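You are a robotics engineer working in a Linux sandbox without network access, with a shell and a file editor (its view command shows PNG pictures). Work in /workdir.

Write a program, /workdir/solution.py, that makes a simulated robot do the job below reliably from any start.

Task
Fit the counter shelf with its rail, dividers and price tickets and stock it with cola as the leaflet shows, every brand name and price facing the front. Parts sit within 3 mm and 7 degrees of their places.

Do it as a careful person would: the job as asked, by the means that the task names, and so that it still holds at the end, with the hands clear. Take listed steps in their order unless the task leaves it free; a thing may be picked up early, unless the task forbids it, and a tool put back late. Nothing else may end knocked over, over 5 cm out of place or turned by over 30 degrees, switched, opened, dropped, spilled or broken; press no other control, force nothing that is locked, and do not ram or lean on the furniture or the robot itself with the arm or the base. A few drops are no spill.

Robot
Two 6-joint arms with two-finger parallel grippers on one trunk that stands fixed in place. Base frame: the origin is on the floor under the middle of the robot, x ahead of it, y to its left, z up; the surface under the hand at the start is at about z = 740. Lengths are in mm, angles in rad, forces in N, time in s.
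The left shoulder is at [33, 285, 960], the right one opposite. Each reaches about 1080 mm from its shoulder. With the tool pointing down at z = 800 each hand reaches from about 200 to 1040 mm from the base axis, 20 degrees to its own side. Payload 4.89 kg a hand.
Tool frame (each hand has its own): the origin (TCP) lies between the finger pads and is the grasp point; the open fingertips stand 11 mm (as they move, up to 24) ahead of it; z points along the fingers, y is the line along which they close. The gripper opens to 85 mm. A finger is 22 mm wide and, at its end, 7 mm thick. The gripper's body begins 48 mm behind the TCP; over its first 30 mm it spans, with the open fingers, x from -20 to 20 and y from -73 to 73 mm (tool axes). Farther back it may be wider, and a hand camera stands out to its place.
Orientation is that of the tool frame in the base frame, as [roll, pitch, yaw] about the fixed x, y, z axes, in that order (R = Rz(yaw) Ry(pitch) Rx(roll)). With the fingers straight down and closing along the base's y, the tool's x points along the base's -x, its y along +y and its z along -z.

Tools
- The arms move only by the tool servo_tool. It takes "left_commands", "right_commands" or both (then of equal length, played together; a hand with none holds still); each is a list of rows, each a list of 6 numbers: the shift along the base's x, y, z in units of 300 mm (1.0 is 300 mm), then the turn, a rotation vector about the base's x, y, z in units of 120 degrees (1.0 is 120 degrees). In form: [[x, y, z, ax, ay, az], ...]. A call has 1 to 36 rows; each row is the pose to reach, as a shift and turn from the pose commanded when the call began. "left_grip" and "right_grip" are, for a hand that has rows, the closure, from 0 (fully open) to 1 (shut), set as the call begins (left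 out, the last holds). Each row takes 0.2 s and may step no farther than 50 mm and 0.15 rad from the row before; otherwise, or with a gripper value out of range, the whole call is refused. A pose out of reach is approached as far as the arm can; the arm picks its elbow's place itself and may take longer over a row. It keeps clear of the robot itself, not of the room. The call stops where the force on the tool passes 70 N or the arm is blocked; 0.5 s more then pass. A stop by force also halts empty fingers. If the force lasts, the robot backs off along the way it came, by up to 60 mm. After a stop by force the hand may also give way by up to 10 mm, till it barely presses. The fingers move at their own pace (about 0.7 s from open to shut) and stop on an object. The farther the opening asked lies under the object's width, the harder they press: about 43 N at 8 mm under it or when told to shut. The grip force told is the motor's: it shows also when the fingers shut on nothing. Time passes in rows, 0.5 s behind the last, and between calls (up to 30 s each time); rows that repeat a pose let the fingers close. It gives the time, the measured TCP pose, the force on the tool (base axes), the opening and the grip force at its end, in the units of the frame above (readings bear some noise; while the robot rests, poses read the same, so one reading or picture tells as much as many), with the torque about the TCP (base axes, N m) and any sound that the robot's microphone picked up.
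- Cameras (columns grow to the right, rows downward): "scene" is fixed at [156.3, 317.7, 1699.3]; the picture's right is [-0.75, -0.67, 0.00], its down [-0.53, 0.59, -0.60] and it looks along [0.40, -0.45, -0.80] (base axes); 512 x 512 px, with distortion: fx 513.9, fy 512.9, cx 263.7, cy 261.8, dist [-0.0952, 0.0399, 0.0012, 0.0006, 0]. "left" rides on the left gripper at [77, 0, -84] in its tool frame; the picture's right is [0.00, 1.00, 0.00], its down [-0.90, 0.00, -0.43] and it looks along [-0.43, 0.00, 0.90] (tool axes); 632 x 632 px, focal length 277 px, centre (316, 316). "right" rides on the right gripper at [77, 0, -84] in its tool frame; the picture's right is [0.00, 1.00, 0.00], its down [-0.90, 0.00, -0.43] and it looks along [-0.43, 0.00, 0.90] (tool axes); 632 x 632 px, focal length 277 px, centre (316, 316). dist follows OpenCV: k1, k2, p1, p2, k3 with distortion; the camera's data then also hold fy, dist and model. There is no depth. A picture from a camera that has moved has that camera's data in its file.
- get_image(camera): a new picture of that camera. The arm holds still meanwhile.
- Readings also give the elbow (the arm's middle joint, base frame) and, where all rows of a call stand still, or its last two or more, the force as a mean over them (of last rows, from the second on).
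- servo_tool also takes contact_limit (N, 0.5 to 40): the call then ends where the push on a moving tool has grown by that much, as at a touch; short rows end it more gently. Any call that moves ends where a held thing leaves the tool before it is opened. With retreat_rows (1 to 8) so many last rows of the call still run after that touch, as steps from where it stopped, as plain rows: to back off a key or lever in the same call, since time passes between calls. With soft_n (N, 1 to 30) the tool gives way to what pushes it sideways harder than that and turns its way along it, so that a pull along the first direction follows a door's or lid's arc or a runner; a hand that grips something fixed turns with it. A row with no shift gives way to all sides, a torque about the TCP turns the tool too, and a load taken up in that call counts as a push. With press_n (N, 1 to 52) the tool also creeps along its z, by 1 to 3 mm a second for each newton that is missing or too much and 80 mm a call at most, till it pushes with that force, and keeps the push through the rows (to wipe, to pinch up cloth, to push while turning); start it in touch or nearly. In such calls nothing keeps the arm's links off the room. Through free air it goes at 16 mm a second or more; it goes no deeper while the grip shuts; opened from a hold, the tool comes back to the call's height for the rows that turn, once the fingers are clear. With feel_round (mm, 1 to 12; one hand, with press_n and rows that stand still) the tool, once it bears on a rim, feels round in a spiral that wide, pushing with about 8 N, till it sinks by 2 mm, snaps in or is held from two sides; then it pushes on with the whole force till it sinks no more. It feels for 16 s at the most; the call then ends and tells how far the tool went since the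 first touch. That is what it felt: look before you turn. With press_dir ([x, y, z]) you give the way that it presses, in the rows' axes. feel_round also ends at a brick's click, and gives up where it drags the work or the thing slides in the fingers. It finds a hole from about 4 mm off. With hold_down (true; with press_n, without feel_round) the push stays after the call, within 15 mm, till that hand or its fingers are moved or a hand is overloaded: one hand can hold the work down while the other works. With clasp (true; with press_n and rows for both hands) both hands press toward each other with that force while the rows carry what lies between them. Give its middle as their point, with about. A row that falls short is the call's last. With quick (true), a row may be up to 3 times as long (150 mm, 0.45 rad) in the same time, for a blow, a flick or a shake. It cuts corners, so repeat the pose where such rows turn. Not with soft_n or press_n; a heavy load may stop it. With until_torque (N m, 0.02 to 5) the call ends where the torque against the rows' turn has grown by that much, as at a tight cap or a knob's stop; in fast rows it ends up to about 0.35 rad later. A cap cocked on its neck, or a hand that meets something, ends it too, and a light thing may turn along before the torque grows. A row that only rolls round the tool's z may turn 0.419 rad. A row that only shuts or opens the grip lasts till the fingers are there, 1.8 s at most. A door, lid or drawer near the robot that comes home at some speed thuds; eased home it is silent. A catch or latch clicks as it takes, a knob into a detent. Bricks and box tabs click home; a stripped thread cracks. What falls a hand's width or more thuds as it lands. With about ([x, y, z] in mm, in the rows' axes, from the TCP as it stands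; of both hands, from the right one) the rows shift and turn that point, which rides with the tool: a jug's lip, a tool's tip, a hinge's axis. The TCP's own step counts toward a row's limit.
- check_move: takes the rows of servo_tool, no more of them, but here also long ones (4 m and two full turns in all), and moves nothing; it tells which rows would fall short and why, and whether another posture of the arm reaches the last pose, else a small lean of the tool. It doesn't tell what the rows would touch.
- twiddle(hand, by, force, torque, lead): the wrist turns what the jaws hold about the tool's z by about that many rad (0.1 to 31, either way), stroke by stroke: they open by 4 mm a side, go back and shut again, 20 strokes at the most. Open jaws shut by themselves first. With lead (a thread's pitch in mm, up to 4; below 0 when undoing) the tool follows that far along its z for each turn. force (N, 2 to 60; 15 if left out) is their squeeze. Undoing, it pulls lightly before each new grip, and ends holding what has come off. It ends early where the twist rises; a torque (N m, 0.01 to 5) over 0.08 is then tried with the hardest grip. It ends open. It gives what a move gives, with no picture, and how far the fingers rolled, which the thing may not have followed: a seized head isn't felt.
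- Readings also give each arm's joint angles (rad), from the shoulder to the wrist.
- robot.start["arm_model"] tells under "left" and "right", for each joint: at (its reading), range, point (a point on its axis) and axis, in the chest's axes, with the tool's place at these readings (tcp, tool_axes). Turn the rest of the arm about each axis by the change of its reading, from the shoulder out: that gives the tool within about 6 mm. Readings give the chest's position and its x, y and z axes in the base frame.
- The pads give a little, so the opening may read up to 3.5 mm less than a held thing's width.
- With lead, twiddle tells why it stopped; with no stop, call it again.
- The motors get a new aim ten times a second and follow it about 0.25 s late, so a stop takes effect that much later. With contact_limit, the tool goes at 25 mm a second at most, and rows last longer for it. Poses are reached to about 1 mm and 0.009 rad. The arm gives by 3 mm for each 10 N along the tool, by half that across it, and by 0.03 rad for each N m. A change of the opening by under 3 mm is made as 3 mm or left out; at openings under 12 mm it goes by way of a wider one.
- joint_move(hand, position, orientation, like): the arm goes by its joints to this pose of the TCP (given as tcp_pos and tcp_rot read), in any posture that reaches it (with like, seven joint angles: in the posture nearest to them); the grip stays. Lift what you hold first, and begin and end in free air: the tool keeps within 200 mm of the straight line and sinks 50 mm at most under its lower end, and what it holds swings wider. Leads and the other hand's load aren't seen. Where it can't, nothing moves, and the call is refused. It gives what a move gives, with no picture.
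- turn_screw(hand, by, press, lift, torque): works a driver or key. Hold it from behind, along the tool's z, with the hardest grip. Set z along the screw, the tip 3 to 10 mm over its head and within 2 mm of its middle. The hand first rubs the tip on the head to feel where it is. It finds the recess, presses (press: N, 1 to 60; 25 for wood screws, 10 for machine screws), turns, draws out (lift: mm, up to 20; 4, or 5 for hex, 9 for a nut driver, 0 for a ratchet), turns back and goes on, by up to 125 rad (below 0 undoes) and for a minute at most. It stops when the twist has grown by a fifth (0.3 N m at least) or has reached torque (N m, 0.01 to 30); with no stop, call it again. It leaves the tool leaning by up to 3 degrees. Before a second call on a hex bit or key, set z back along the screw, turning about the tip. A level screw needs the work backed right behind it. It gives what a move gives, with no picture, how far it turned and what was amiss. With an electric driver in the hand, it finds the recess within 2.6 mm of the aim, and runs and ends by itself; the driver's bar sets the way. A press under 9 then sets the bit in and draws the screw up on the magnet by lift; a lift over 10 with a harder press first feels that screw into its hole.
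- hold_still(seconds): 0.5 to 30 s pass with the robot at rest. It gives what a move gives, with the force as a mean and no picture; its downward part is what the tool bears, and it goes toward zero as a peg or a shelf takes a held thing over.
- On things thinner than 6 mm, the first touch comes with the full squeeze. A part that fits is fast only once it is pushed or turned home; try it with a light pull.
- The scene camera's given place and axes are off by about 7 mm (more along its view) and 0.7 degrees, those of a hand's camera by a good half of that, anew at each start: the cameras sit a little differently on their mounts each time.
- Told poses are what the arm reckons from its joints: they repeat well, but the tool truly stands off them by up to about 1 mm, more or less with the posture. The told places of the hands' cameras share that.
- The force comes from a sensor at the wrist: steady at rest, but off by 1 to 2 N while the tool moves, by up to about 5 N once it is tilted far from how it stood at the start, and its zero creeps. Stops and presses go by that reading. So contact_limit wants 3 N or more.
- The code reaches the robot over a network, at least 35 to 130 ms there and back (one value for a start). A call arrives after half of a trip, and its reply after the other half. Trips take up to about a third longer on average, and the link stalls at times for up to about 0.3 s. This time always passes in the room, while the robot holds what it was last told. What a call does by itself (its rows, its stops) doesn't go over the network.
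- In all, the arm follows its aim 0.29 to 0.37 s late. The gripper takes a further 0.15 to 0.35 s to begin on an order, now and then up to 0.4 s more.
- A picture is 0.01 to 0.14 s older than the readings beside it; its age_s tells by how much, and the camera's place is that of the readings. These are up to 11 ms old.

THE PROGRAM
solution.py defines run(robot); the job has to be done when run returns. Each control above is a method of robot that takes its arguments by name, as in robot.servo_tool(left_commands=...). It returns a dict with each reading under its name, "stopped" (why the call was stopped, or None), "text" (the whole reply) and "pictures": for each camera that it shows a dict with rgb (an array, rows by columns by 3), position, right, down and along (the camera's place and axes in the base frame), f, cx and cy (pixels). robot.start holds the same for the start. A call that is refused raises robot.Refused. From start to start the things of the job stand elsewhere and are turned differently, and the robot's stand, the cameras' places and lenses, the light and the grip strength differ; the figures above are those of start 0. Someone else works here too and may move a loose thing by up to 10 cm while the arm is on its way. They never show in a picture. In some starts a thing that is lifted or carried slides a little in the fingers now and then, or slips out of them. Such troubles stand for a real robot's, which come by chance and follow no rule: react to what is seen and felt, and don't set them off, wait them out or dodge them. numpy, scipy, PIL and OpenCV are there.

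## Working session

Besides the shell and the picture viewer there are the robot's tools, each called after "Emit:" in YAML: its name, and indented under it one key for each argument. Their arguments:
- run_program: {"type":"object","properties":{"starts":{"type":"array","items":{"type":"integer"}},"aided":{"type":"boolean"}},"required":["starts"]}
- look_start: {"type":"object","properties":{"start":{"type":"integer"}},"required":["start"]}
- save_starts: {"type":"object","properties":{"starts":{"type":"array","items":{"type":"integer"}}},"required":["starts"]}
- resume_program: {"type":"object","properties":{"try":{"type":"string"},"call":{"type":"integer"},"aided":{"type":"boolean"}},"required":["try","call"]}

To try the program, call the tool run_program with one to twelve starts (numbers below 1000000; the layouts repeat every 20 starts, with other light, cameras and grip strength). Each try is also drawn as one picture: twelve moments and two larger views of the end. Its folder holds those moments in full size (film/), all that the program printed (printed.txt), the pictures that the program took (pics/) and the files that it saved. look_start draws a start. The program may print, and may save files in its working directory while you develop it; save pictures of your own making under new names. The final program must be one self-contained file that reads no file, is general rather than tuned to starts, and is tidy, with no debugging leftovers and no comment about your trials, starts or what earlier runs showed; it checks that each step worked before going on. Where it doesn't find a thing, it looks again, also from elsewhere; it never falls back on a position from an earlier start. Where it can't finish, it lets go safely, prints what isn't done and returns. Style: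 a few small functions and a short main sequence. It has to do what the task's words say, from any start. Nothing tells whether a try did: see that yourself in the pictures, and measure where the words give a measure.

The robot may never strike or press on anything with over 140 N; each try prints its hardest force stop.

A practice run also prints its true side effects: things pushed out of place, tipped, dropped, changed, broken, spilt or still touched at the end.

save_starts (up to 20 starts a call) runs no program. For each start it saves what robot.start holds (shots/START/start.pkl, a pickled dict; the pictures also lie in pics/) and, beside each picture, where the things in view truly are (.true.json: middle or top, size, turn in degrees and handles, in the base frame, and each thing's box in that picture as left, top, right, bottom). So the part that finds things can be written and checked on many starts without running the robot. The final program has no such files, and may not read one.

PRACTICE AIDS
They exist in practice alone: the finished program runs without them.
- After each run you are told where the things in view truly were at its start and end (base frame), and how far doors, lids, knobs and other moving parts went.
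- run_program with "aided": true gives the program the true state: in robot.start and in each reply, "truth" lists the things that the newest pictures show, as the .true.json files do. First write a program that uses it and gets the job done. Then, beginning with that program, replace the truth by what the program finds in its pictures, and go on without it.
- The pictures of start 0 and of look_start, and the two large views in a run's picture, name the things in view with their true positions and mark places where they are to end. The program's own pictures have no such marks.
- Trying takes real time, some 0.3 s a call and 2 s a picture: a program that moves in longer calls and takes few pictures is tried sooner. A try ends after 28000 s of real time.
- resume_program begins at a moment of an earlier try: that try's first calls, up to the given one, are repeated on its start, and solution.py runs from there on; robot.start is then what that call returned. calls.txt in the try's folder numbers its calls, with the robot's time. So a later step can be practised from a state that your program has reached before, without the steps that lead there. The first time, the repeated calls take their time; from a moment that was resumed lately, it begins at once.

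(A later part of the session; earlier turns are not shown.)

```bash
cd /workdir && cat dev/p5_job.py
```

```text
# ---------------------------------------------------------------- the job

Move = namedtuple("Move", "arm thing grasp goal")
STEPS = 36
CAMERA = np.array([77.0, 0, -84])


def misfit(thing, goal):
    """How far a thing is from a goal pose, as a share of what is allowed."""
    gaps = inv(goal @ thing.kind.symmetries) @ thing.pose
    return max(length(origin(gaps[0])) / 3, length(turn_of(gaps)).min() / 7, not thing.front_known)


class Counter:
    """What is known of the table and the things on it."""

    def __init__(self, robot):
        self.robot, self.arms = robot, [Arm(robot, "left"), Arm(robot, "right")]
        self.area, self.field = np.array([[200.0, -750], [1150, 650]]), None
        self.shelf, self.rack, self.leaflet, self.things = None, None, None, []
        self.passed = set()

    def other(self, arm):
        return self.arms[arm is self.arms[0]]

    def holder(self, thing):
        return next((arm for arm in self.arms if arm.held is thing), None)

    def besides(self, *skipped):
        return [t for t in [self.shelf, self.rack, self.leaflet, *self.things] if t and t.sure and t not in skipped]

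    def on_shelf(self, thing):
        return (abs(origin(inv(self.shelf.pose) @ thing.pose)) < SHELF.half)[:2].all()

    def move_shelf(self, pose):
        """Takes note of the shelf's pose; what is in it goes along."""
        self.shelf = self.shelf or Thing(SHELF, pose)
        for thing in self.things:
            if self.on_shelf(thing) and not self.holder(thing):
                thing.pose = pose @ inv(self.shelf.pose) @ thing.pose
        self.shelf.pose = pose

    def goal(self, place):
        return self.shelf.pose @ frame(place.position)

    def open_places(self):
        """The places still to fill, in the leaflet's order. What is newly put in has to fit with room to spare."""
        self.passed = {place for place in PLACES for thing in self.things if thing.kind is place.kind and thing.sure
                       and not self.holder(thing) and misfit(thing, self.goal(place)) < (1 if place in self.passed else 0.7)}
        return [place for place in PLACES if place not in self.passed]

    def room(self, arm, skipped=None, alone=False):
        return Room(arm, self.besides(skipped, arm.held), self.area, None if alone else self.other(arm))

    def go(self, arm, end):
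        """Takes a hand to a pose by a free way; tells whether there was one."""
        load = apply(inv(arm.grasp.pose), arm.held.kind.load) if arm.held else None
        room = self.room(arm)
        way = room.allows(end[None], arm.opening, 3) and room.way(arm.aim, end, arm.opening, load)
        arm.follow(way or [])
        return bool(way)

    def park(self, arm):
        for _ in range(4):
            if length(origin(arm.aim - arm.rest)) < 5 or self.go(arm, arm.rest):
                return
            arm.move(backed(arm.aim, 25), contact_limit=10)
        raise Trouble(f"the {arm.name} arm has no way back")

    def look(self, arm):
        picture = self.robot.get_image(camera=arm.name)["pictures"][arm.name]
        return View(picture, arm, arm.parts()[:1] + self.other(arm).parts())


# ---------------------------------------------------------------- finding the things

def tour(counter, poses_for):
    """Pictures by each free hand from those of its poses that it gets to."""
    views = []
    for arm in counter.arms:
        if not arm.held:
            views += [counter.look(arm) for pose in poses_for(arm.side) if counter.go(arm, pose)]
            counter.park(arm)
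    return views


def over_table(side):
    return frame(np.array([(430, 330 * side, 1150), (560, 90 * side, 1150), (720, 340 * side, 1150)]) + RANDOM.uniform(-15, 15, 3)) @ DOWN


def over_shelf(shelf, side):
    return shelf.pose @ np.array([frame((-215, 60 * side, 260), (0, -20, 0)), frame((-60, 0, 280)),
                                  frame((-20, 50 * side, 280), (0, 0, 90)), frame((-20, 50 * side, 280), (0, 0, -90))]) @ DOWN


def find_fixture(shape, views, others, area):
    """The pose of the shelf or the leaflet, which stand on the table and face the robot; and its support."""
    poses = search(shape, frame(TABLE * UP) @ spin(RANDOM.uniform(-20, 20, 3000)), views, others, area)
    return max((fit(shape, pose, views, others, RESTING, reach=12) for pose in poses), key=lambda f: f[1], default=(None, 0))


def find_shelf(counter, views):
    """Finds the shelf and looks at it from close by. The first time, this sets the cameras right."""
    if not counter.shelf:
        counter.area = table_area(views)
    if not (counter.shelf and fit(SHELF, counter.shelf.pose, views, counter.things, RESTING)[1] > 0.5):
        pose, support = find_fixture(SHELF, views, [], counter.area)
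        if support < 0.3:
            raise Trouble("the shelf is not in view")
        counter.move_shelf(pose)
    views += tour(counter, lambda side: over_shelf(counter.shelf, side))
    for reach in (12, 4):
        pose, support = fit(SHELF, counter.shelf.pose, views, counter.things, RESTING, reach=reach, arms=[] if counter.things else counter.arms)
        counter.move_shelf(pose)
    if support < 0.5:
        raise Trouble("the shelf is not where it seemed")


def survey(counter):
    """Looks the table over and finds every thing on it."""
    views = tour(counter, over_table)
    find_shelf(counter, views)
    for thing in list(counter.things):
        in_view = count_marks(thing.shape, thing.pose, views, counter.besides(thing))[1] > 60
        if not counter.holder(thing) and not (thing.sure and not in_view) and not measure(counter, thing, views):
            counter.things.remove(thing)
    for kind in (COLA_BOTTLE, COLA_CAN, RAIL, DIVIDER, YELLOW_TICKET, GREEN_TICKET):
        find_missing(counter, kind, views)
        if kind is RAIL and not counter.rack:
            find_rack(counter)
    find_leaflet(counter, views)
    if counter.field is None:
        counter.field = np.percentile([origin(t.pose)[:2] for t in [counter.shelf, *counter.things]], [0, 100], axis=0)


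def find_leaflet(counter, views):
    behind = origin(counter.shelf.pose)[:2] + [(100, -500), (700, 500)]
    for _ in range(4):
        if counter.leaflet and fit(LEAFLET, counter.leaflet.pose, views, counter.things, 0 * RESTING)[1] > 0.45:
            return
        pose, support = find_fixture(LEAFLET, views, counter.things, behind)
        if support > 0.35:
            counter.leaflet = Thing(LEAFLET, pose)


def find_rack(counter):
    """The rail stands in the rack's hindmost slot."""
    for rail in counter.things:
        if rail.kind is RAIL:
            counter.rack = Thing(RACK, max(rail.pose @ FLIPS[:2], key=lambda p: p[0, 0]) @ frame((-36, 0, -20)))


def judge(counter, thing, pose, views, freedom, axes=np.eye(4)):
    """Fits a thing from a rough pose; gives the pose and how well it agrees with the pictures."""
    others = counter.besides(thing)
    pose, support = fit(thing.shape, pose, views, others, freedom, axes)
    return pose, support * match(thing.shape, pose, views, others)


def apart(thing, pose, other):
    """How far a thing's corners lie apart in two poses."""
    return length(apply(pose - other, thing.shape.corners)).max()


def measure(counter, thing, views):
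    """Measures a thing near its last pose, by the plainest fit that explains the pictures; tells whether it is there."""
    arm = counter.holder(thing)
    if arm:
        fits = [judge(counter, thing, thing.pose, views, freedom, arm.pose) for freedom in (SHIFTED, PINCHED)]
    else:
        loose = max((judge(counter, thing, pose, views, LOOSE) for pose in (thing.pose, *climb(thing.shape, thing.pose[None], views, True))),
                    key=lambda f: f[1])
        fits = [judge(counter, thing, pose, views, RESTING) for pose in (thing.pose, thing.shape.settled(loose[0]))] + [loose]
    best = max(fits, key=lambda f: f[1])
    pose, score = next(f for f in fits if f[1] >= 0.85 * best[1] or not arm and f[1] > 0.15 and apart(thing, f[0], best[0]) < 3)
    thing.sure = score > 0.15
    if thing.sure:
        thing.pose = pose
        if thing.kind.artwork:
            read_front(counter, thing, views)
    return thing.sure


def read_front(counter, thing, views):
    """Turns a thing's pose so that its front is where the print shows."""
    artwork = thing.kind.artwork
    either_end = thing.kind is COLA_CAN and not thing.front_known and tilt_of(thing.pose) > 10
    flips = FLIPS[:3:2] if either_end else FLIPS[:1]
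    odds = np.concatenate([read_artwork(artwork, thing.pose @ flip, views, counter.besides(thing)) for flip in flips])
    turns = (flips[:, None] @ artwork.turns).reshape(-1, 4, 4)
    best = turns[odds.argmax()]
    lead = odds.max() - odds[length(turn_of(inv(best) @ turns)) > 20].max()
    if lead > 5 or not thing.front_known:
        thing.pose, thing.front_known = thing.pose @ best, lead > 5
    return lead


def overlaps(thing, others):
    core = apply(thing.pose, thing.kind.load * (1 - np.minimum(1, 8 / thing.shape.half)))
    return inside(core, others, 1).mean() > 0.15


def find_missing(counter, kind, views):
    """Searches for the things of a kind that are not known: standing ones first, then fallen ones."""
    wanted = sum(place.kind is kind for place in PLACES)
    in_rack = counter.rack and not kind.shape.round
    first_area = origin(counter.rack.pose)[:2] + [(-120, -230), (120, 230)] if in_rack else counter.area
    for tilts, levels, area in (([0], [0 if kind.shape.round else 8], first_area), ([0, 90, 90], LEVELS, counter.area),
                                (range(0, 180), LEVELS, counter.area)):
        missing = wanted - sum(t.kind is kind for t in counter.things)
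        if not missing:
            return
        poses = spin(RANDOM.uniform(0, 360, 4000)) @ spin(RANDOM.choice(tilts, 4000), X if kind is DIVIDER else Y)
        tilting = len(tilts) > 3
        poses = search(kind.shape, kind.shape.grounded(poses, RANDOM.choice(levels, 4000)), views, counter.besides(), area, tilting)
        fits = [judge(counter, Thing(kind.shape, pose), pose, views, LOOSE if tilting else RESTING) for pose in poses]
        for pose, score in sorted(fits, key=lambda f: -f[1]):
            thing = Thing(kind.shape, pose, kind)
            if missing and score > 0.15 and not overlaps(thing, counter.things) and measure(counter, thing, views):
                if not overlaps(thing, counter.things) and -4 < kind.shape.height(thing.pose) < 105:
                    counter.things.append(thing)
                    missing -= 1


def viewpoints(counter, arm, thing, front):
    """Hand poses from which a thing shows well, the best first; front is the side that matters most."""
    bearing, tilt, distance = np.array(list(product(range(0, 360, 15), (30, 15), (210, 280)))).T
    poses = frame(origin(thing.pose)) @ spin(bearing) @ spin(-tilt, Y) @ DOWN @ frame(np.c_[0.5 * distance - 20, 0 * tilt, -distance])
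    poses = poses[arm.posture(poses).reached]
    marks, others = thing.shape.marks, counter.besides(thing) + counter.other(arm).parts()

    def worth(pose):
        eye = apply(pose, CAMERA[None])[0]
        shown = facing(eye, thing.pose, marks.point, marks.normal).clip(0) * ~hidden(eye, apply(thing.pose, marks.point), others)
        sight = eye - origin(thing.pose)
        return shown.sum() * (2 + unit(sight) @ front) / np.sqrt(length(sight))

    return sorted(poses, key=worth, reverse=True)


def watch(counter, arm, thing, front=-X):
    """A picture of a thing by a free hand, from the best place that it gets to."""
    if arm.opening < 80:
        arm.open(85)
    room = counter.room(arm)
    for pose in islice((p for p in viewpoints(counter, arm, thing, front) if room.allows(p[None], 85, 20)), 6):
        if counter.go(arm, pose):
            return [counter.look(arm)]
    return []


def examine(counter, thing):
    """Looks at a thing from several sides."""
    arm = counter.arms[int(thing.pose[1, 3] < 0)]
    counter.park(counter.other(arm))
    views = [view for side in spin([180, 60, -60])[:, :3, 0] for view in watch(counter, arm, thing, 1.9 * side)]
    if views and not measure(counter, thing, views):
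        raise Trouble(f"the {thing.kind.name} has moved")


def locate_shelf(counter, views):
    """Measures the shelf anew and gives its shift since the last time."""
    before = counter.shelf.pose
    pose, support = fit(SHELF, before, views, counter.things, 0.3 * RESTING)
    if support < 0.4:
        raise Trouble("the shelf has moved")
    counter.move_shelf(pose)
    return pose @ inv(before)


def notice_changes(counter, view):
    """Raises Trouble if a picture shows that a thing on the table has gone from its spot."""
    for thing in counter.things:
        if not counter.holder(thing) and not counter.on_shelf(thing):
            right, due = count_marks(thing.shape, thing.pose, [view], counter.besides(thing))
            if due > 50 and right < 0.3 * due:
                raise Trouble(f"a {thing.kind.name} has moved")


# ---------------------------------------------------------------- choosing a move

def over(goal, lift):
    """Where a thing waits to be measured before it goes down to a goal."""
    return frame((-12, 0, lift)) @ goal


def options_for(counter, arm, thing, goals):
    """The (cost, move) pairs at which an arm reaches a thing and a goal for it."""
    grasps = Grasps(*(np.array([column]) for column in arm.grasp)) if arm.held else thing.kind.grasps
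    picks, puts = thing.pose @ grasps.pose, goals[:, None] @ grasps.pose
    start, end = arm.posture(picks), arm.posture(puts)
    lever = length((grasps.pinch @ thing.pose[:3, :3].T)[:, :2]) * thing.shape.round
    cost = (grasps.cost + tilt_of(picks, -1) + tilt_of(puts, -1) + 10 * abs(puts[..., 0, 1]) * thing.shape.round + 4 * puts[..., 0, 0]
            + 0.02 * (abs(start.roll) + abs(end.roll) + length(origin(picks) - arm.base))
            + 0.03 * length(origin(backed(puts, 240)) - arm.base) + RANDOM.uniform(0, 2, puts.shape[:2]) - 200 * bool(arm.held))
    return [(cost[g, k], k, Move(arm, thing, select(grasps, k), goals[g])) for g, k in np.argwhere(start.reached & end.reached & (lever < 65))]


def plan(counter, thing, goals, lift, arms):
    """The plainest move by which one of the arms gets a thing to one of the goals, or None."""
    rooms = {arm: counter.room(arm, thing, alone=True) for arm in arms}
    beside = {arm: counter.room(arm, thing, alone=not counter.other(arm).held) for arm in arms}
    margin, failures = 3 if thing.shape.round else 0, {}
    for _, number, move in sorted((o for arm in arms for o in options_for(counter, arm, thing, goals)), key=lambda o: o[0]):
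        arm, _, grasp, goal = move
        tool, load = thing.pose @ grasp.pose, apply(inv(grasp.pose), thing.kind.load)
        if (arm, number) not in failures:
            failures[arm, number] = 0 if arm.held or beside[arm].allows_grip(tool, grasp.width, margin) else np.inf
        if failures[arm, number] < 3 and rooms[arm].allows_grip(goal @ grasp.pose, grasp.width, margin):
            if rooms[arm].way(tool, over(goal, lift) @ grasp.pose, grasp.width, load):
                return move
            failures[arm, number] += 1
            if sum(count for count in failures.values() if count < np.inf) > 12:
                break
    return None


def free_spots(counter, thing, posed):
    """Poses for a thing, tilted like posed, on bare parts of the table within easy reach."""
    (near, right), (_, left) = counter.field
    grid = np.array(list(product(np.arange(near + 40, near + 400, 30), np.arange(right, left + 1, 30), [TABLE + 15])))
    gaps = counter.room(counter.arms[0], thing).tree.query(grid)[0].clip(0, 140)
    spots = grid[np.argsort(0.2 * length(grid - origin(thing.pose)) - gaps)[:12]]
    poses = frame(spots)[:, None] @ spin(np.arange(0, 360, 30)) @ frame(-origin(posed)) @ posed
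    return thing.shape.grounded(poses.reshape(-1, 4, 4), 0)


def hand_over_poses(thing):
    """Poses in the air in which one hand can hold a long plate by its edges and the other by its faces."""
    lengthwise = spin(90 * (thing.kind is RAIL))
    return (frame((560, 0, 1040), [(45, 0, 0), (-45, 0, 0)])[:, None] @ lengthwise @ FLIPS).reshape(-1, 4, 4)


def candidates(counter, place):
    """The things that may go to a place: first those that are held or astray, then all, the nearest first."""
    held = [arm.held for arm in counter.arms if arm.held]
    things = [t for t in counter.things if t.kind is place.kind and not any(misfit(t, counter.goal(p)) < 1 for p in counter.passed)]
    things.sort(key=lambda t: length(origin(t.pose - counter.goal(place))))
    return [held] if held else [[t for t in things if counter.on_shelf(t) or fallen(t)], things]


def fallen(thing):
    return tilt_of(thing.pose @ thing.kind.symmetries).min() > 10


# ---------------------------------------------------------------- making a move

def take(counter, move):
    """Grips a thing on the table or in the other hand, checking on the way in that it is still there."""
    arm, thing, grasp, _ = move
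    giver = counter.holder(thing)
    if not giver:
        counter.park(counter.other(arm))
    arm.open(grasp.width + spare(grasp.width))
    if not counter.go(arm, backed(thing.pose @ grasp.pose)):
        raise Trouble(f"there is no way to the {thing.kind.name}")
    view = counter.look(arm)
    notice_changes(counter, view)
    pose, support = fit(thing.shape, thing.pose, [view], counter.besides(thing), 0.3 * RESTING, reach=12)
    if support < 0.25:
        raise Trouble(f"the {thing.kind.name} has moved")
    thing.pose = pose
    arm.move(backed(pose @ grasp.pose, 45))
    if arm.creep(pose @ grasp.pose) > 3:
        raise Trouble(f"the fingers met something at the {thing.kind.name}")
    arm.close(thing, grasp)
    if giver:
        release(giver)
        counter.park(giver)


def release(arm):
    arm.open(arm.opening + spare(arm.opening))
    arm.move(backed(arm.aim), 20)


def carry(counter, move, lift):
    """Brings a thing over its goal and measures how it sits in the hand; gives the pictures."""
    arm, thing, _, goal = move
    if not arm.held:
        take(counter, move)
    if not counter.go(arm, over(goal, lift) @ arm.grasp.pose):
        raise Trouble(f"there is no way for the {thing.kind.name}")
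    views = watch(counter, counter.other(arm), thing) + [counter.look(arm)]
    if not measure(counter, thing, views):
        raise Trouble(f"the {thing.kind.name} does not show in the hand")
    arm.grasp = arm.grasp._replace(pose=inv(thing.pose) @ arm.pose)
    return views


def slide_in(arm, goal, wall, lean, height):
    """Starts a plate between two walls: it feels for one, levels out there and backs off a little."""
    half = arm.held.shape.half
    axis, corner = np.cross(wall, UP), half @ abs(wall) * wall - half[2] * UP
    entry = frame(height * UP - 3 * wall + origin(goal), -lean * axis) @ frame(-origin(goal)) @ goal
    arm.move(entry @ arm.grasp.pose, 5)
    arm.line_up(entry)
    arm.feel(wall)
    corner = corner + origin(arm.held.pose)
    arm.move(frame(corner - 1.5 * wall, lean * axis) @ frame(-corner) @ arm.aim, 2)


def lower(arm, goal):
    """Brings the held thing to just over a goal."""
    near = frame(16 * UP) @ goal
    arm.move(raised(goal @ arm.grasp.pose, arm.aim[2, 3]), 15)
    if arm.creep(near @ arm.grasp.pose) < 3:
        arm.line_up(near)


def set_down(counter, arm, goal):
    """Sets the held thing down gently, lets go, and gives pictures of it."""
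    thing, helper = arm.held, counter.other(arm)
    if arm.creep(frame((goal[2, 3] - thing.pose[2, 3] - 3) * UP) @ arm.aim) > 6:
        arm.move(frame(30 * UP) @ arm.aim, 10)
        raise Trouble(f"the {thing.kind.name} does not go down")
    release(arm)
    thing.pose = goal
    views = [counter.look(helper), counter.look(arm)]
    counter.park(helper)
    return views


def check(counter, thing, views):
    if not measure(counter, thing, views):
        raise Trouble(f"the {thing.kind.name} is not where it was put")


def sits_well(counter, move, lift):
    """Whether a carried thing sits in the hand about as planned; if not, the other hand makes room."""
    arm, thing, _, goal = move
    well = length(turn_of(inv(goal) @ thing.pose)) < 10 and length(origin(thing.pose - over(goal, lift))) < 12
    if not well:
        counter.park(counter.other(arm))
    return well


def put_in(counter, move):
    arm, thing, _, goal = move
    views = carry(counter, move, thing.kind.lift)
    goal = locate_shelf(counter, views) @ goal
    if sits_well(counter, move._replace(goal=goal), thing.kind.lift):
        if thing.kind is RAIL:
            slide_in(arm, goal, counter.shelf.pose[:3, 1], 2.5, 41.5)
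        elif thing.kind is DIVIDER:
            slide_in(arm, goal, counter.shelf.pose[:3, 0], 0, 54)
        else:
            lower(arm, goal)
        views = set_down(counter, arm, goal)
        locate_shelf(counter, views)
        check(counter, thing, views)


def put_aside(counter, move):
    carry(counter, move, 25)
    if sits_well(counter, move, 25):
        lower(move.arm, move.goal)
        check(counter, move.thing, set_down(counter, move.arm, move.goal))


def regrip(counter, thing):
    """Brings a thing to where it can be gripped anew; tells whether there was such a move."""
    holder = counter.holder(thing)
    arms = [holder] if holder else counter.arms
    move = not thing.kind.artwork and plan(counter, thing, hand_over_poses(thing), 0, arms)
    if move and (not holder or apart(thing, thing.pose, over(move.goal, 0)) > 30):
        carry(counter, move, 0)
        return True
    for posed in (np.eye(4), thing.shape.settled(thing.pose)):
        move = plan(counter, thing, free_spots(counter, thing, posed), 25, arms)
        if move:
            put_aside(counter, move)
            return True
    return False


def advance(counter, place):
    """Brings a thing to a place, or at least a step nearer to that."""
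    for things in candidates(counter, place):
        for thing in things:
            if not counter.holder(thing) and (fallen(thing) or not thing.front_known):
                examine(counter, thing)
            move = plan(counter, thing, counter.goal(place) @ thing.kind.symmetries, thing.kind.lift, counter.arms)
            if move:
                return put_in(counter, move)
        if any(regrip(counter, thing) for thing in things):
            return None
    raise Trouble(f"no {place.kind.name} is where it can be gripped")


def withdraw(counter):
    """Takes both hands away from the things."""
    for arm in counter.arms:
        if not arm.held and arm.opening < 80:
            arm.open(min(85, arm.opening + 20))
            arm.move(backed(arm.aim, 30), 15, contact_limit=10)
    for arm in sorted(counter.arms, key=lambda arm: arm.opening < 80):
        counter.park(arm)
        if not arm.held:
            arm.open(85)


def give_up(counter):
    """Lowers what is still held till it rests, and clears the hands."""
    for arm in counter.arms:
        with suppress(Trouble):
            if arm.held and not (arm.held.kind.artwork and regrip(counter, arm.held) and not arm.held):
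                arm.creep(frame(-arm.held.shape.height(arm.held.pose) * UP) @ arm.aim)
                release(arm)
    with suppress(Trouble):
        withdraw(counter)


def run(robot):
    counter, must_look = Counter(robot), True
    for _ in range(STEPS):
        try:
            if must_look:
                withdraw(counter)
                survey(counter)
                if not counter.open_places():
                    return print("The shelf is fitted and stocked.")
            advance(counter, counter.open_places()[0])
            must_look = not counter.open_places()
        except (Trouble, robot.Refused) as trouble:
            print(f"Looking again: {trouble}.")
            must_look = True
    give_up(counter)
    print("Not done:", ", ".join(f"{place.kind.name} at {place.position[:2]}" for place in counter.open_places()))
```

```bash
cd /workdir && cat dev/tail.py dev/x_short.py dev/mk.sh dev/ed.py dev/lg.sh dev/off.py dev/replay.py; ls runs | tail -20; ls runs/014_start5
```

```text
# ================================================================ DEV TAIL
import pickle as _pk, time as _tm, traceback as _tb, zlib as _zl
_T0 = _tm.time(); np.set_printoptions(suppress=True, linewidth=200)
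_LOGFILE = 'log.txt'
_P = None
def _log(*a):
    print('[%d %.0fs %.0fs]' % (_P.n if _P else 0, _P.clock if _P else 0, _tm.time() - _T0), *a, file=open(_LOGFILE, 'a'))
def _show(p): return '%s r%s' % (origin(p).round(1), turn_of(p).round(1))
class _Proxy:
    def __init__(s, robot, record=True):
        s.r = robot; s.start = robot.start; s.Refused = robot.Refused; s.n = 0; s.clock = 0; s.truth = list(robot.start.get('truth') or [])
        s.f = open('calls.pkl', 'wb') if record else None
        if s.f: _pk.dump(('start', {}, robot.start), s.f)
    def __getattr__(s, name):
        def call(**kw):
            rep = getattr(s.r, name)(**kw); s.n += 1; s.clock = rep.get('clock', s.clock)
            if rep.get('truth'): s.truth = rep['truth']
            if s.f: _pk.dump((name, kw, rep), s.f); s.f.flush()
            if rep.get('stopped'): 'changed by as much' in rep['stopped'] or _log('  stopped:', rep['stopped'][:120])
            return rep
        return call
def _err(thing):
    name = thing.kind.name.split()[0] if thing.kind else 'counter'
    ts = [t for t in _P.truth if name in t['name']]
    if not ts: return ''
    c = origin(thing.pose) + (50 * UP if name == 'counter' else 0)
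    t = min(ts, key=lambda t: length(np.subtract(t['centre'], c)))
    yaw = np.degrees(np.arctan2(thing.pose[1, 0], thing.pose[0, 0])) - t['yaw'] - (0 if name == 'divider' else 90)
    m = 180 if name in ('rail', 'divider') else 360
    return 'ERR %s yaw %.1f tilt %.1f/%s' % ((c - t['centre']).round(1), (yaw + m / 2) % m - m / 2, tilt_of(thing.pose), t['tilt'])
def _wrap(name, after=None, before=None):
    f = globals()[name]
    def g(*a, **k):
        if before: before(*a, **k)
        r = f(*a, **k)
        if after: after(r, *a, **k)
        return r
    globals()[name] = g
_View = View.__init__
def _vinit(s, picture, *a):
    _View(s, picture, *a); s.raw = picture['rgb']; s.n = _P.n if _P else 0
View.__init__ = _vinit
_last = {}
_wrap('fit', lambda r, *a, **k: _last.update(support=r[1]))
_wrap('read_front', lambda r, *a: _last.update(label='lead %.0f' % r))
_wrap('judge', lambda r, *a: _last.setdefault('scores', []).append((round(float(_last['support']), 2), round(float(r[1]), 2))))
_wrap('measure', lambda r, c, t, v, *a: _log('  measure', t.kind.name, r, _show(t.pose), [s[1] for s in _last.get('scores', [])], _last.get('label', ''), len(v), _err(t)), lambda *a: _last.clear())
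_wrap('locate_shelf', lambda r, c, v: _log('  shelf', _show(c.shelf.pose), '%.2f' % _last['support'], _err(c.shelf)))
_wrap('find_fixture', lambda r, s, *v: _log('  fixture', 'shelf' if s is SHELF else 'other', r[0] is not None and _show(r[0]), '%.2f' % r[1]))
_wrap('survey', lambda r, c: _log('SURVEYED', c.area.tolist(), _show(c.shelf.pose), _err(c.shelf), [_show(a.mount) for a in c.arms], len(c.things), 'things', [round(float(min([misfit(t, c.goal(p)) for t in c.things if t.kind is p.kind] + [9])), 2) for p in PLACES]), lambda c: _log('SURVEY'))
_wrap('plan', lambda r, c, t, *a: _log('PLAN', t.kind.name, _show(t.pose), r and (r.arm.name, 'tilts %d %d' % (tilt_of(t.pose @ r.grasp.pose, -1), tilt_of(r.goal @ r.grasp.pose, -1)), float(r.grasp.width), _show(r.goal))))
_wrap('take', lambda r, c, m: _log('  taken', _show(m.thing.pose), '%.2f' % _last['support'], m.arm.opening, _err(m.thing)))
_wrap('put_in', lambda r, c, m: _log('PUT', m.thing.kind.name, bool(m.arm.held) and 'STILL HELD' or '', [round(float(misfit(m.thing, c.goal(p))), 2) for p in PLACES if p.kind is m.thing.kind and length(origin(c.goal(p) - m.thing.pose)) < 30]))
_wrap('put_aside', lambda r, c, m: _log('ASIDE', m.thing.kind.name))
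_wrap('examine', None, lambda c, t: _log('EXAMINE', t.kind.name))
_line_up = Arm.line_up
def _lu(s, pose):
    f = lambda: '%s %s' % (origin((pose - s.held.pose) @ frame(-s.held.shape.half[2] * UP)).round(1), turn_of(pose @ inv(s.held.pose)).round(1))
    a, n = f(), _P.n; _line_up(s, pose); _log('  line_up', a, '->', f(), _P.n - n)
Arm.line_up = _lu
_Trouble = Trouble.__init__
def _tinit(s, *a):
    _Trouble(s, *a); _log('TROUBLE', *a, 'support %.2f' % _last.get('support', -1))
Trouble.__init__ = _tinit
_run = run
def run(robot, record=True):
    global _P
    _P = _Proxy(robot, record)
    try: _run(_P)
    except Exception:
        _log(_tb.format_exc()); raise
    _log('END')
_n=[0]
_tinit0=Trouble.__init__
def _tinit2(s,*a):
    _tinit0(s,*a); _n[0]+=1
    if _n[0]>=3: raise RuntimeError('dev stop')
Trouble.__init__=_tinit2
#!/bin/bash
cd /workdir; cat dev/p[1-5]_*.py dev/tail.py "$@" > solution.py; python -c "import solution" && wc -l solution.py
def sub(p,a,b):
    s=open(p).read(); assert s.count(a)==1,(p,a,s.count(a)); open(p,'w').write(s.replace(a,b))
def between(p,a,b,new):
    s=open(p).read(); assert s.count(a)==1,(p,a,s.count(a)); i=s.index(a); j=s.index(b,i+1) if b else len(s); open(p,'w').write(s[:i]+new+s[j:])
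P1,P2,P3,P4,P5=['/workdir/dev/'+f for f in('p1_geom.py','p2_models.py','p3_vision.py','p4_arm.py','p5_job.py')]
#!/bin/bash
# brief view of the logs of a run number
for r in /workdir/runs/$1_start*; do echo "== $(basename $r): $(grep '^\[.*\] PUT' $r/log.txt | sed 's/.*PUT \(...\).*\[\(.*\)\]/\1\2/' | tr '\n' ' ')"; grep -E 'TROUBLE|stopped|ASIDE|EXAMINE|False|None|Error|END|STILL|SURVEYED' $r/log.txt | sed -E 's/SURVEYED.*\] ([0-9]+ things)/SURVEYED \1/; s/(9\.0, )+9\.0/9../' | cut -c1-170; done
import sys,glob,pickle,time,os,re
sys.path.insert(0,'/workdir/dev')
for _f in sorted(glob.glob('/workdir/dev/p[1-5]_*.py')): exec(compile(open(_f).read(),_f,'exec'))
KINDS=dict(rail=RAIL,divider=DIVIDER,yellow=YELLOW_TICKET,green=GREEN_TICKET,can=COLA_CAN,bottle=COLA_BOTTLE)
def kind(t):
    for k in ('counter','rail','divider','yellow','green','can','bottle','leaflet','slotted'):
        if k in t['name']: return k
def tpose(t):
    k=kind(t); return frame(np.array(t['centre'])-(50*UP if k=='counter' else 0),UP*(t['yaw']+(0 if k=='divider' else 90)))
def layouts():
    out={}
    for l in open('/workdir/all.txt'):
        if l.startswith('---'): cur=out.setdefault(int(l.split()[1]),[]); continue
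        m=re.match(r'\s+(.*?) (\[.*?\]) (\[.*?\]) (\S+)',l); cur.append(dict(name=m[1],centre=eval(m[2]),yaw=float(m[4])))
    return out
def show(p): return '%s r%s'%(origin(p).round(1),turn_of(p).round(1))
def draw(v,items,others=(),z=1.):
    im=cv2.resize(v.raw,None,fx=z,fy=z,interpolation=cv2.INTER_CUBIC)
    for shape,pose in items:
        pts,px,out=trace(shape,pose,v,[o for o in others if o.pose is not pose],2,np.eye(4)); p0=v.project(apply(pose,pts))
        for p,q in zip(p0,px): cv2.circle(im,tuple(((p+.5)*z*8-4).astype(int)),int(5*min(z,2)),(0,255,0) if length(p-q)<1 else (255,0,0),-1,cv2.LINE_AA,3)
    return im
def crop(v,th,W,size=380):
    px=v.project(apply(th.pose,th.shape.skin)); lo,hi=px.min(0),px.max(0); r=(hi-lo).max()/2+8; c=(lo+hi)/2; z=min(8,size/2/r)
    im=draw(v,[(th.shape,th.pose)],W,z); return cv2.getRectSubPix(im,(size,size),tuple(map(float,c*z)))[::-1,::-1,::-1]
def mont(ims,n,f='/workdir/pics/a.png'):
    ims=list(ims)
    while len(ims)%n: ims.append(ims[0]*0)
    cv2.imwrite(f,np.vstack([np.hstack(ims[i:i+n]) for i in range(0,len(ims),n)]))
class Dummy:
    def __init__(s,n): s.start=pickle.load(open(f'/workdir/shots/{n}/start.pkl','rb'))
def world(n):
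    c=Counter(Dummy(n))
    for a in c.arms: a.pose=a.aim=a.rest
    for t in layouts()[n]:
        k=kind(t)
        if k=='counter': c.shelf=Thing(SHELF,tpose(t))
        elif k in KINDS: c.things.append(Thing(KINDS[k].shape,tpose(t),KINDS[k])); c.things[-1].front_known=True
        elif k=='leaflet': c.leaflet=Thing(LEAFLET,tpose(t)@frame((-97,0,-133)))
    rail=[t.pose for t in c.things if t.kind is RAIL][0]
    c.rack=Thing(RACK,rail@frame((-36,0,-20))); c.field=np.percentile([origin(t.pose)[:2] for t in c.things],[0,100],axis=0)
    c.area=origin(c.shelf.pose)[:2]+[[-267,-700],[490,700]]
    return c
np.set_printoptions(suppress=True,linewidth=200)
def calls(run):
    f=open(f'/workdir/runs/{run}/calls.pkl','rb'); out=[]
    try:
        while True: out.append(pickle.load(f))
    except EOFError: return out
def pics(run,ns,ncol,sc=.6,f='/workdir/pics/a.png'):
    C=calls(run); ims=[]
    for n in ns:
        im=list(C[n][2]['pictures'].values())[0]['rgb'][::-1,::-1,::-1]
        im=cv2.resize(im,None,fx=sc,fy=sc,interpolation=cv2.INTER_AREA if sc<1 else cv2.INTER_CUBIC); cv2.putText(im,'%d %s'%(n,C[n][1].get('camera','')),(5,15),0,.5,(0,0,255),2); ims.append(im)
    mont(ims,ncol,f)
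exec(open("/workdir/dev/off.py").read())
exec(open('/workdir/dev/tail.py').read()); _LOGFILE='/dev/stdout'
def _log(*a): print('[%d %.0fs]'%(_P.n if _P else 0,time.time()-_T0),*a,flush=True)
class Refused(Exception): pass
def state(run,ns):
    """A counter with the views of the given calls."""
    global _P
    C=calls(run); r=type('R',(),dict(start=C[0][2],Refused=Refused))(); _P=_Proxy(r,False); c=Counter(_P); return C,c
def views_of(C,c,ns):
    out=[]
    for i,(name,kw,rep) in enumerate(C[:max(ns)+1]):
        if name=='get_image':
            if i in ns:
                a=c.arms[kw['camera']=='right']; _P.n=i; out.append(View(rep['pictures'][a.name],a,a.parts()[:1]+c.other(a).parts()))
                for t in rep.get('truth',[]):
                    _P.truth=[u for u in _P.truth if not(u['name']==t['name'] and length(np.subtract(u['centre'],t['centre']))<10)]+[t]
        else:
            for a in c.arms: a.note(rep); a.aim=a.pose
    return out
def offline_survey(run,n=None):
    global tour
    C,c=state(run,None); ns=[i for i,x in enumerate(C) if x[0]=='get_image']
    if n is None:
        hs=[C[i][1]['camera'] for i in ns]; ch=[k for k in range(1,len(hs)) if hs[k]!=hs[k-1]]+[len(hs)]*4; n=(ch[1],min(ch[3],ch[2]+4))
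    V=views_of(C,c,ns[:n[1]]); parts=[V[:n[0]],V[n[0]:]]
    tour=lambda *a: parts.pop(0)
    survey(c); return C,c,V
if __name__=='__main__':
    for r in sys.argv[1:]: offline_survey(r)
009_start5
009_start6
009_start7
009_start8
010_start3
011_start10
011_start11
011_start4
011_start5
011_start6
011_start7
011_start8
011_start9
012_start1
013_start1
013_start4
014_start0
014_start3
014_start5
014_start7
calls.pkl
calls.txt
film
film.png
log.txt
pics
printed.txt
solution.py
```

```bash
cd /workdir && grep -n -i -E "rail|shelf|Looking" runs/014_start5/log.txt | cut -c1-220 | head -90
```

```text
2:[18 30s 29s]   fixture shelf [531.6 -50.  740. ] r[ 0.  0. -0.] 0.48
11:[43 82s 127s]   measure rail True [397.4   6.7 770.5] r[0.  0.  2.5] [0.67, 0.7, 0.64, 0.65]  14 ERR [-0.6 -0.3  0.5] yaw 0.5 tilt 0.0/0
19:[43 82s 168s] PLAN rail [397.4   6.7 770.5] r[0.  0.  2.5] ('right', 'tilts 0 0', 5.0, '[481.6 -49.9 792.5] r[0.  0.  0.1]')
21:[55 136s 207s]   measure rail True [469.8 -49.3 846. ] r[ 0.  -0.3  0.2] [0.61, 0.6]  2 ERR [ 0.8 -0.3 -1. ] yaw 0.2 tilt 0.3/0
22:[55 136s 207s]   shelf [526.5 -49.6 740. ] r[0.  0.  0.1] 0.65 ERR [-0.5  0.4  0. ] yaw 0.1 tilt 0.0/0
24:[70 163s 235s]   shelf [526.8 -49.6 740. ] r[0.  0.  0.1] 0.69 ERR [-0.2  0.4  0. ] yaw 0.1 tilt 0.0/0
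25:[70 163s 235s]   measure rail True [480.3 -48.6 790.1] r[0.1 4.3 0.1] [0.68, 0.69, 0.43, 0.44]  2 ERR [-1.7  0.4 -1.9] yaw 0.1 tilt 4.3/0
26:[70 163s 235s] PUT rail  [1.04]
27:[70 163s 235s] PLAN rail [480.3 -48.6 790.1] r[0.1 4.3 0.1] ('right', 'tilts 4 0', 5.0, '[482.  -49.6 792.5] r[0.  0.  0.1]')
29:[83 183s 257s]   measure rail True [470.5 -50.3 842.9] r[-7.7  0.   0.1] [0.14, 0.62]  2 ERR [ 0.5  0.7 -2.1] yaw 0.1 tilt 7.7/7
30:[83 183s 257s]   shelf [524.  -49.8 740. ] r[0.  0.  0.1] 0.65 ERR [-0.   0.2  0. ] yaw 0.1 tilt 0.0/0
32:[98 210s 288s]   shelf [524.2 -49.6 740. ] r[0.  0.  0.2] 0.63 ERR [0.2 0.4 0. ] yaw 0.2 tilt 0.0/0
33:[98 210s 289s]   measure rail True [479.5 -49.4 789.4] r[-0.1 -0.1  0. ] [0.73, 0.73, 0.43, 0.43]  2 ERR [ 0.5 -0.4 -2.6] yaw 0.0 tilt 0.1/0
34:[98 210s 289s] PUT rail  [1.03]
35:[98 210s 289s] PLAN rail [479.5 -49.4 789.4] r[-0.1 -0.1  0. ] ('right', 'tilts 0 0', 5.0, '[479.4 -49.8 792.5] r[0.  0.  0.2]')
37:[111 230s 311s]   measure rail True [468.  -48.8 848.5] r[-0.4 -0.2 -0. ] [0.6, 0.61]  2 ERR [ 0.   0.2 -1.5] yaw -0.0 tilt 0.5/0
38:[111 230s 311s]   shelf [523.7 -49.9 740. ] r[0.  0.  0.1] 0.65 ERR [-0.3  0.1  0. ] yaw 0.1 tilt 0.0/0
40:[126 256s 340s]   shelf [524.  -49.8 740. ] r[0.  0.  0.1] 0.68 ERR [-0.   0.2  0. ] yaw 0.1 tilt 0.0/0
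41:[126 256s 341s]   measure rail True [478.7 -50.4 789.8] r[-0.1  1.9 -0. ] [0.71, 0.72, 0.4, 0.41]  2 ERR [-0.3 -1.4 -2.2] yaw -0.0 tilt 1.9/0
42:[126 256s 341s] PUT rail  [0.93]
43:[126 256s 341s] PLAN rail [478.7 -50.4 789.8] r[-0.1  1.9 -0. ] ('right', 'tilts 1 0', 5.0, '[479.2 -49.9 792.5] r[0.  0.  0.1]')
45:[139 277s 363s]   measure rail True [467.6 -49.3 847.6] r[ 0.   0.  -0.1] [0.62, 0.6]  2 ERR [ 0.6  0.7 -2.4] yaw -0.1 tilt 0.0/0
46:[139 277s 363s]   shelf [523.  -49.8 740. ] r[0. 0. 0.] 0.60 ERR [-1.   0.2  0. ] yaw 0.0 tilt 0.0/0
48:[155 304s 390s]   shelf [523.1 -49.8 740. ] r[ 0.  0. -0.] 0.67 ERR [-0.9  0.2  0. ] yaw -0.0 tilt 0.0/0
49:[155 304s 391s]   measure rail True [480.8 -50.3 789.3] r[-0.1 -5.5 -0.1] [0.7, 0.72, 0.4, 0.4]  2 ERR [ 2.8 -1.3 -2.7] yaw -0.1 tilt 5.5/0
50:[155 304s 391s] PUT rail  [1.37]
51:[155 304s 391s] PLAN rail [480.8 -50.3 789.3] r[-0.1 -5.5 -0.1] ('right', 'tilts 5 0', 5.0, '[478.3 -49.8 792.5] r[ 0.  0. -0.]')
53:[168 325s 414s]   measure rail True [469.3 -48.2 841.6] r[-0.7 -1.3 -0.1] [0.38, 0.47]  2 ERR [ 3.3  0.8 -5.4] yaw -0.1 tilt 1.5/6
54:[168 325s 414s] TROUBLE the shelf has moved support 0.31
56:[179 348s 444s]   fixture shelf [509.7 -59.  740. ] r[0.  0.  2.9] 0.63
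71:[192 375s 485s] PLAN rail [ 514.5 -450.6 1097.2] r[ -0.9   1.2 -89.8] ('right', 'tilts 0 1', 5.0, '[464.8 -61.1 792.5] r[0.  0.  2.9]')
72:[199 398s 511s]   measure rail True [451.4 -62.2 851.8] r[-0.2 -0.3  2.9] [0.62, 0.62]  2 ERR [ 0.4 -0.2 -1.2] yaw -0.1 tilt 0.4/1
73:[199 398s 511s]   shelf [510.  -58.3 740. ] r[0. 0. 3.] 0.64 ERR [-1.   0.7  0. ] yaw -0.0 tilt 0.0/0
75:[217 428s 542s]   shelf [510.3 -58.4 740. ] r[0. 0. 3.] 0.64 ERR [-0.7  0.6  0. ] yaw 0.0 tilt 0.0/0
76:[217 428s 542s]   measure rail True [465.3 -60.3 792.5] r[0. 0. 3.] [0.67, 0.68, 0.45, 0.44]  2 ERR [ 0.3 -0.3  0.5] yaw -0.0 tilt 0.0/0
77:[217 428s 542s] PUT rail  [0.19]
81:[233 465s 585s]   shelf [509.9 -58.8 740. ] r[0.  0.  3.2] 0.68 ERR [-1.1  0.2  0. ] yaw 0.2 tilt 0.0/0
83:[249 491s 615s]   shelf [510.1 -58.7 740. ] r[0. 0. 3.] 0.71 ERR [-0.9  0.3  0. ] yaw 0.0 tilt 0.0/0
89:[266 531s 662s]   shelf [510.2 -58.8 740. ] r[0.  0.  2.9] 0.59 ERR [-0.8  0.2  0. ] yaw -0.1 tilt 0.0/0
91:[283 558s 692s]   shelf [510.6 -58.6 740. ] r[0. 0. 3.] 0.65 ERR [-0.4  0.4  0. ] yaw 0.0 tilt 0.0/0
99:[312 612s 743s] TROUBLE the shelf has moved support 0.38
109:[337 661s 812s]   measure rail True [465.1 -69.8 792.5] r[0. 0. 2.] [0.66, 0.67, 0.65, 0.65]  7 ERR [-0.9  0.2  0.5] yaw 0.0 tilt 0.0/0
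117:[343 680s 838s]   shelf [510.5 -69.3 740. ] r[0. 0. 2.] 0.56 ERR [-0.5 -0.3  0. ] yaw -0.0 tilt 0.0/0
119:[360 706s 868s]   shelf [510.6 -69.2 740. ] r[0. 0. 2.] 0.66 ERR [-0.4 -0.2  0. ] yaw 0.0 tilt 0.0/0
125:[375 740s 910s]   shelf [510.3 -68.9 740. ] r[0. 0. 2.] 0.52 ERR [-0.7  0.1  0. ] yaw 0.0 tilt 0.0/0
127:[389 763s 938s]   shelf [510.6 -69.  740. ] r[0.  0.  2.1] 0.63 ERR [-0.4  0.   0. ] yaw 0.1 tilt 0.0/0
133:[404 803s 979s]   shelf [510.5 -69.  740. ] r[0. 0. 2.] 0.70 ERR [-0.5  0.   0. ] yaw 0.0 tilt 0.0/0
135:[414 822s 998s]   shelf [510.6 -68.9 740. ] r[0.  0.  2.1] 0.74 ERR [-0.4  0.1  0. ] yaw 0.1 tilt 0.0/0
141:[428 847s 1022s]   shelf [510.3 -69.2 740. ] r[0.  0.  2.1] 0.73 ERR [-0.7 -0.2  0. ] yaw 0.1 tilt 0.0/0
143:[439 868s 1042s]   shelf [510.5 -69.3 740. ] r[0. 0. 2.] 0.72 ERR [-0.5 -0.3  0. ] yaw 0.0 tilt 0.0/0
149:[458 916s 1095s]   shelf [510.1 -69.  740. ] r[0. 0. 2.] 0.69 ERR [-0.9 -0.   0. ] yaw 0.0 tilt 0.0/0
151:[472 940s 1118s]   shelf [510.2 -69.2 740. ] r[0. 0. 2.] 0.72 ERR [-0.8 -0.2  0. ] yaw 0.0 tilt 0.0/0
157:[486 970s 1156s]   shelf [509.9 -69.1 740. ] r[0.  0.  2.1] 0.78 ERR [-1.1 -0.1  0. ] yaw 0.1 tilt 0.0/0
159:[499 994s 1180s]   shelf [510.  -69.2 740. ] r[0.  0.  2.1] 0.76 ERR [-1.  -0.2  0. ] yaw 0.1 tilt 0.0/0
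165:[514 1027s 1212s]   shelf [510.3 -69.  740. ] r[0. 0. 2.] 0.76 ERR [-0.7  0.   0. ] yaw -0.0 tilt 0.0/0
167:[524 1047s 1230s]   shelf [510.8 -69.  740. ] r[0.  0.  2.1] 0.70 ERR [-0.2  0.   0. ] yaw 0.1 tilt 0.0/0
173:[540 1081s 1268s]   shelf [510.6 -69.1 740. ] r[0.  0.  2.1] 0.71 ERR [-0.4 -0.1  0. ] yaw 0.1 tilt 0.0/0
175:[551 1102s 1288s]   shelf [510.5 -68.9 740. ] r[0.  0.  2.1] 0.75 ERR [-0.5  0.1  0. ] yaw 0.1 tilt 0.0/0
181:[569 1146s 1334s]   shelf [510.  -68.7 740. ] r[0.  0.  2.2] 0.71 ERR [-1.   0.3  0. ] yaw 0.2 tilt 0.0/0
183:[580 1167s 1353s]   shelf [509.9 -68.8 740. ] r[0.  0.  2.2] 0.71 ERR [-1.1  0.2  0. ] yaw 0.2 tilt 0.0/0
189:[593 1195s 1381s]   shelf [510.5 -68.9 740. ] r[0.  0.  2.1] 0.76 ERR [-0.5  0.1  0. ] yaw 0.1 tilt 0.0/0
191:[605 1218s 1403s]   shelf [510.1 -68.8 740. ] r[0.  0.  2.1] 0.69 ERR [-0.9  0.2  0. ] yaw 0.1 tilt 0.0/0
197:[621 1250s 1431s]   shelf [511.8 -69.  740. ] r[0. 0. 2.] 0.63 ERR [0.8 0.  0. ] yaw -0.0 tilt 0.0/0
199:[632 1269s 1449s]   shelf [511.4 -68.9 740. ] r[0.  0.  1.9] 0.68 ERR [0.4 0.1 0. ] yaw -0.1 tilt 0.0/0
205:[647 1295s 1473s]   shelf [511.4 -68.7 740. ] r[0.  0.  1.8] 0.65 ERR [0.4 0.3 0. ] yaw -0.2 tilt 0.0/0
207:[657 1313s 1492s]   shelf [511.6 -68.7 740. ] r[0.  0.  1.9] 0.66 ERR [0.6 0.3 0. ] yaw -0.1 tilt 0.0/0
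219:[703 1397s 1570s]   measure rail True [465.7 -69.7 792.5] r[0.  0.  2.1] [0.75, 0.74, 0.72, 0.72]  14 ERR [-0.3  0.3  0.5] yaw 0.1 tilt 0.0/0
```

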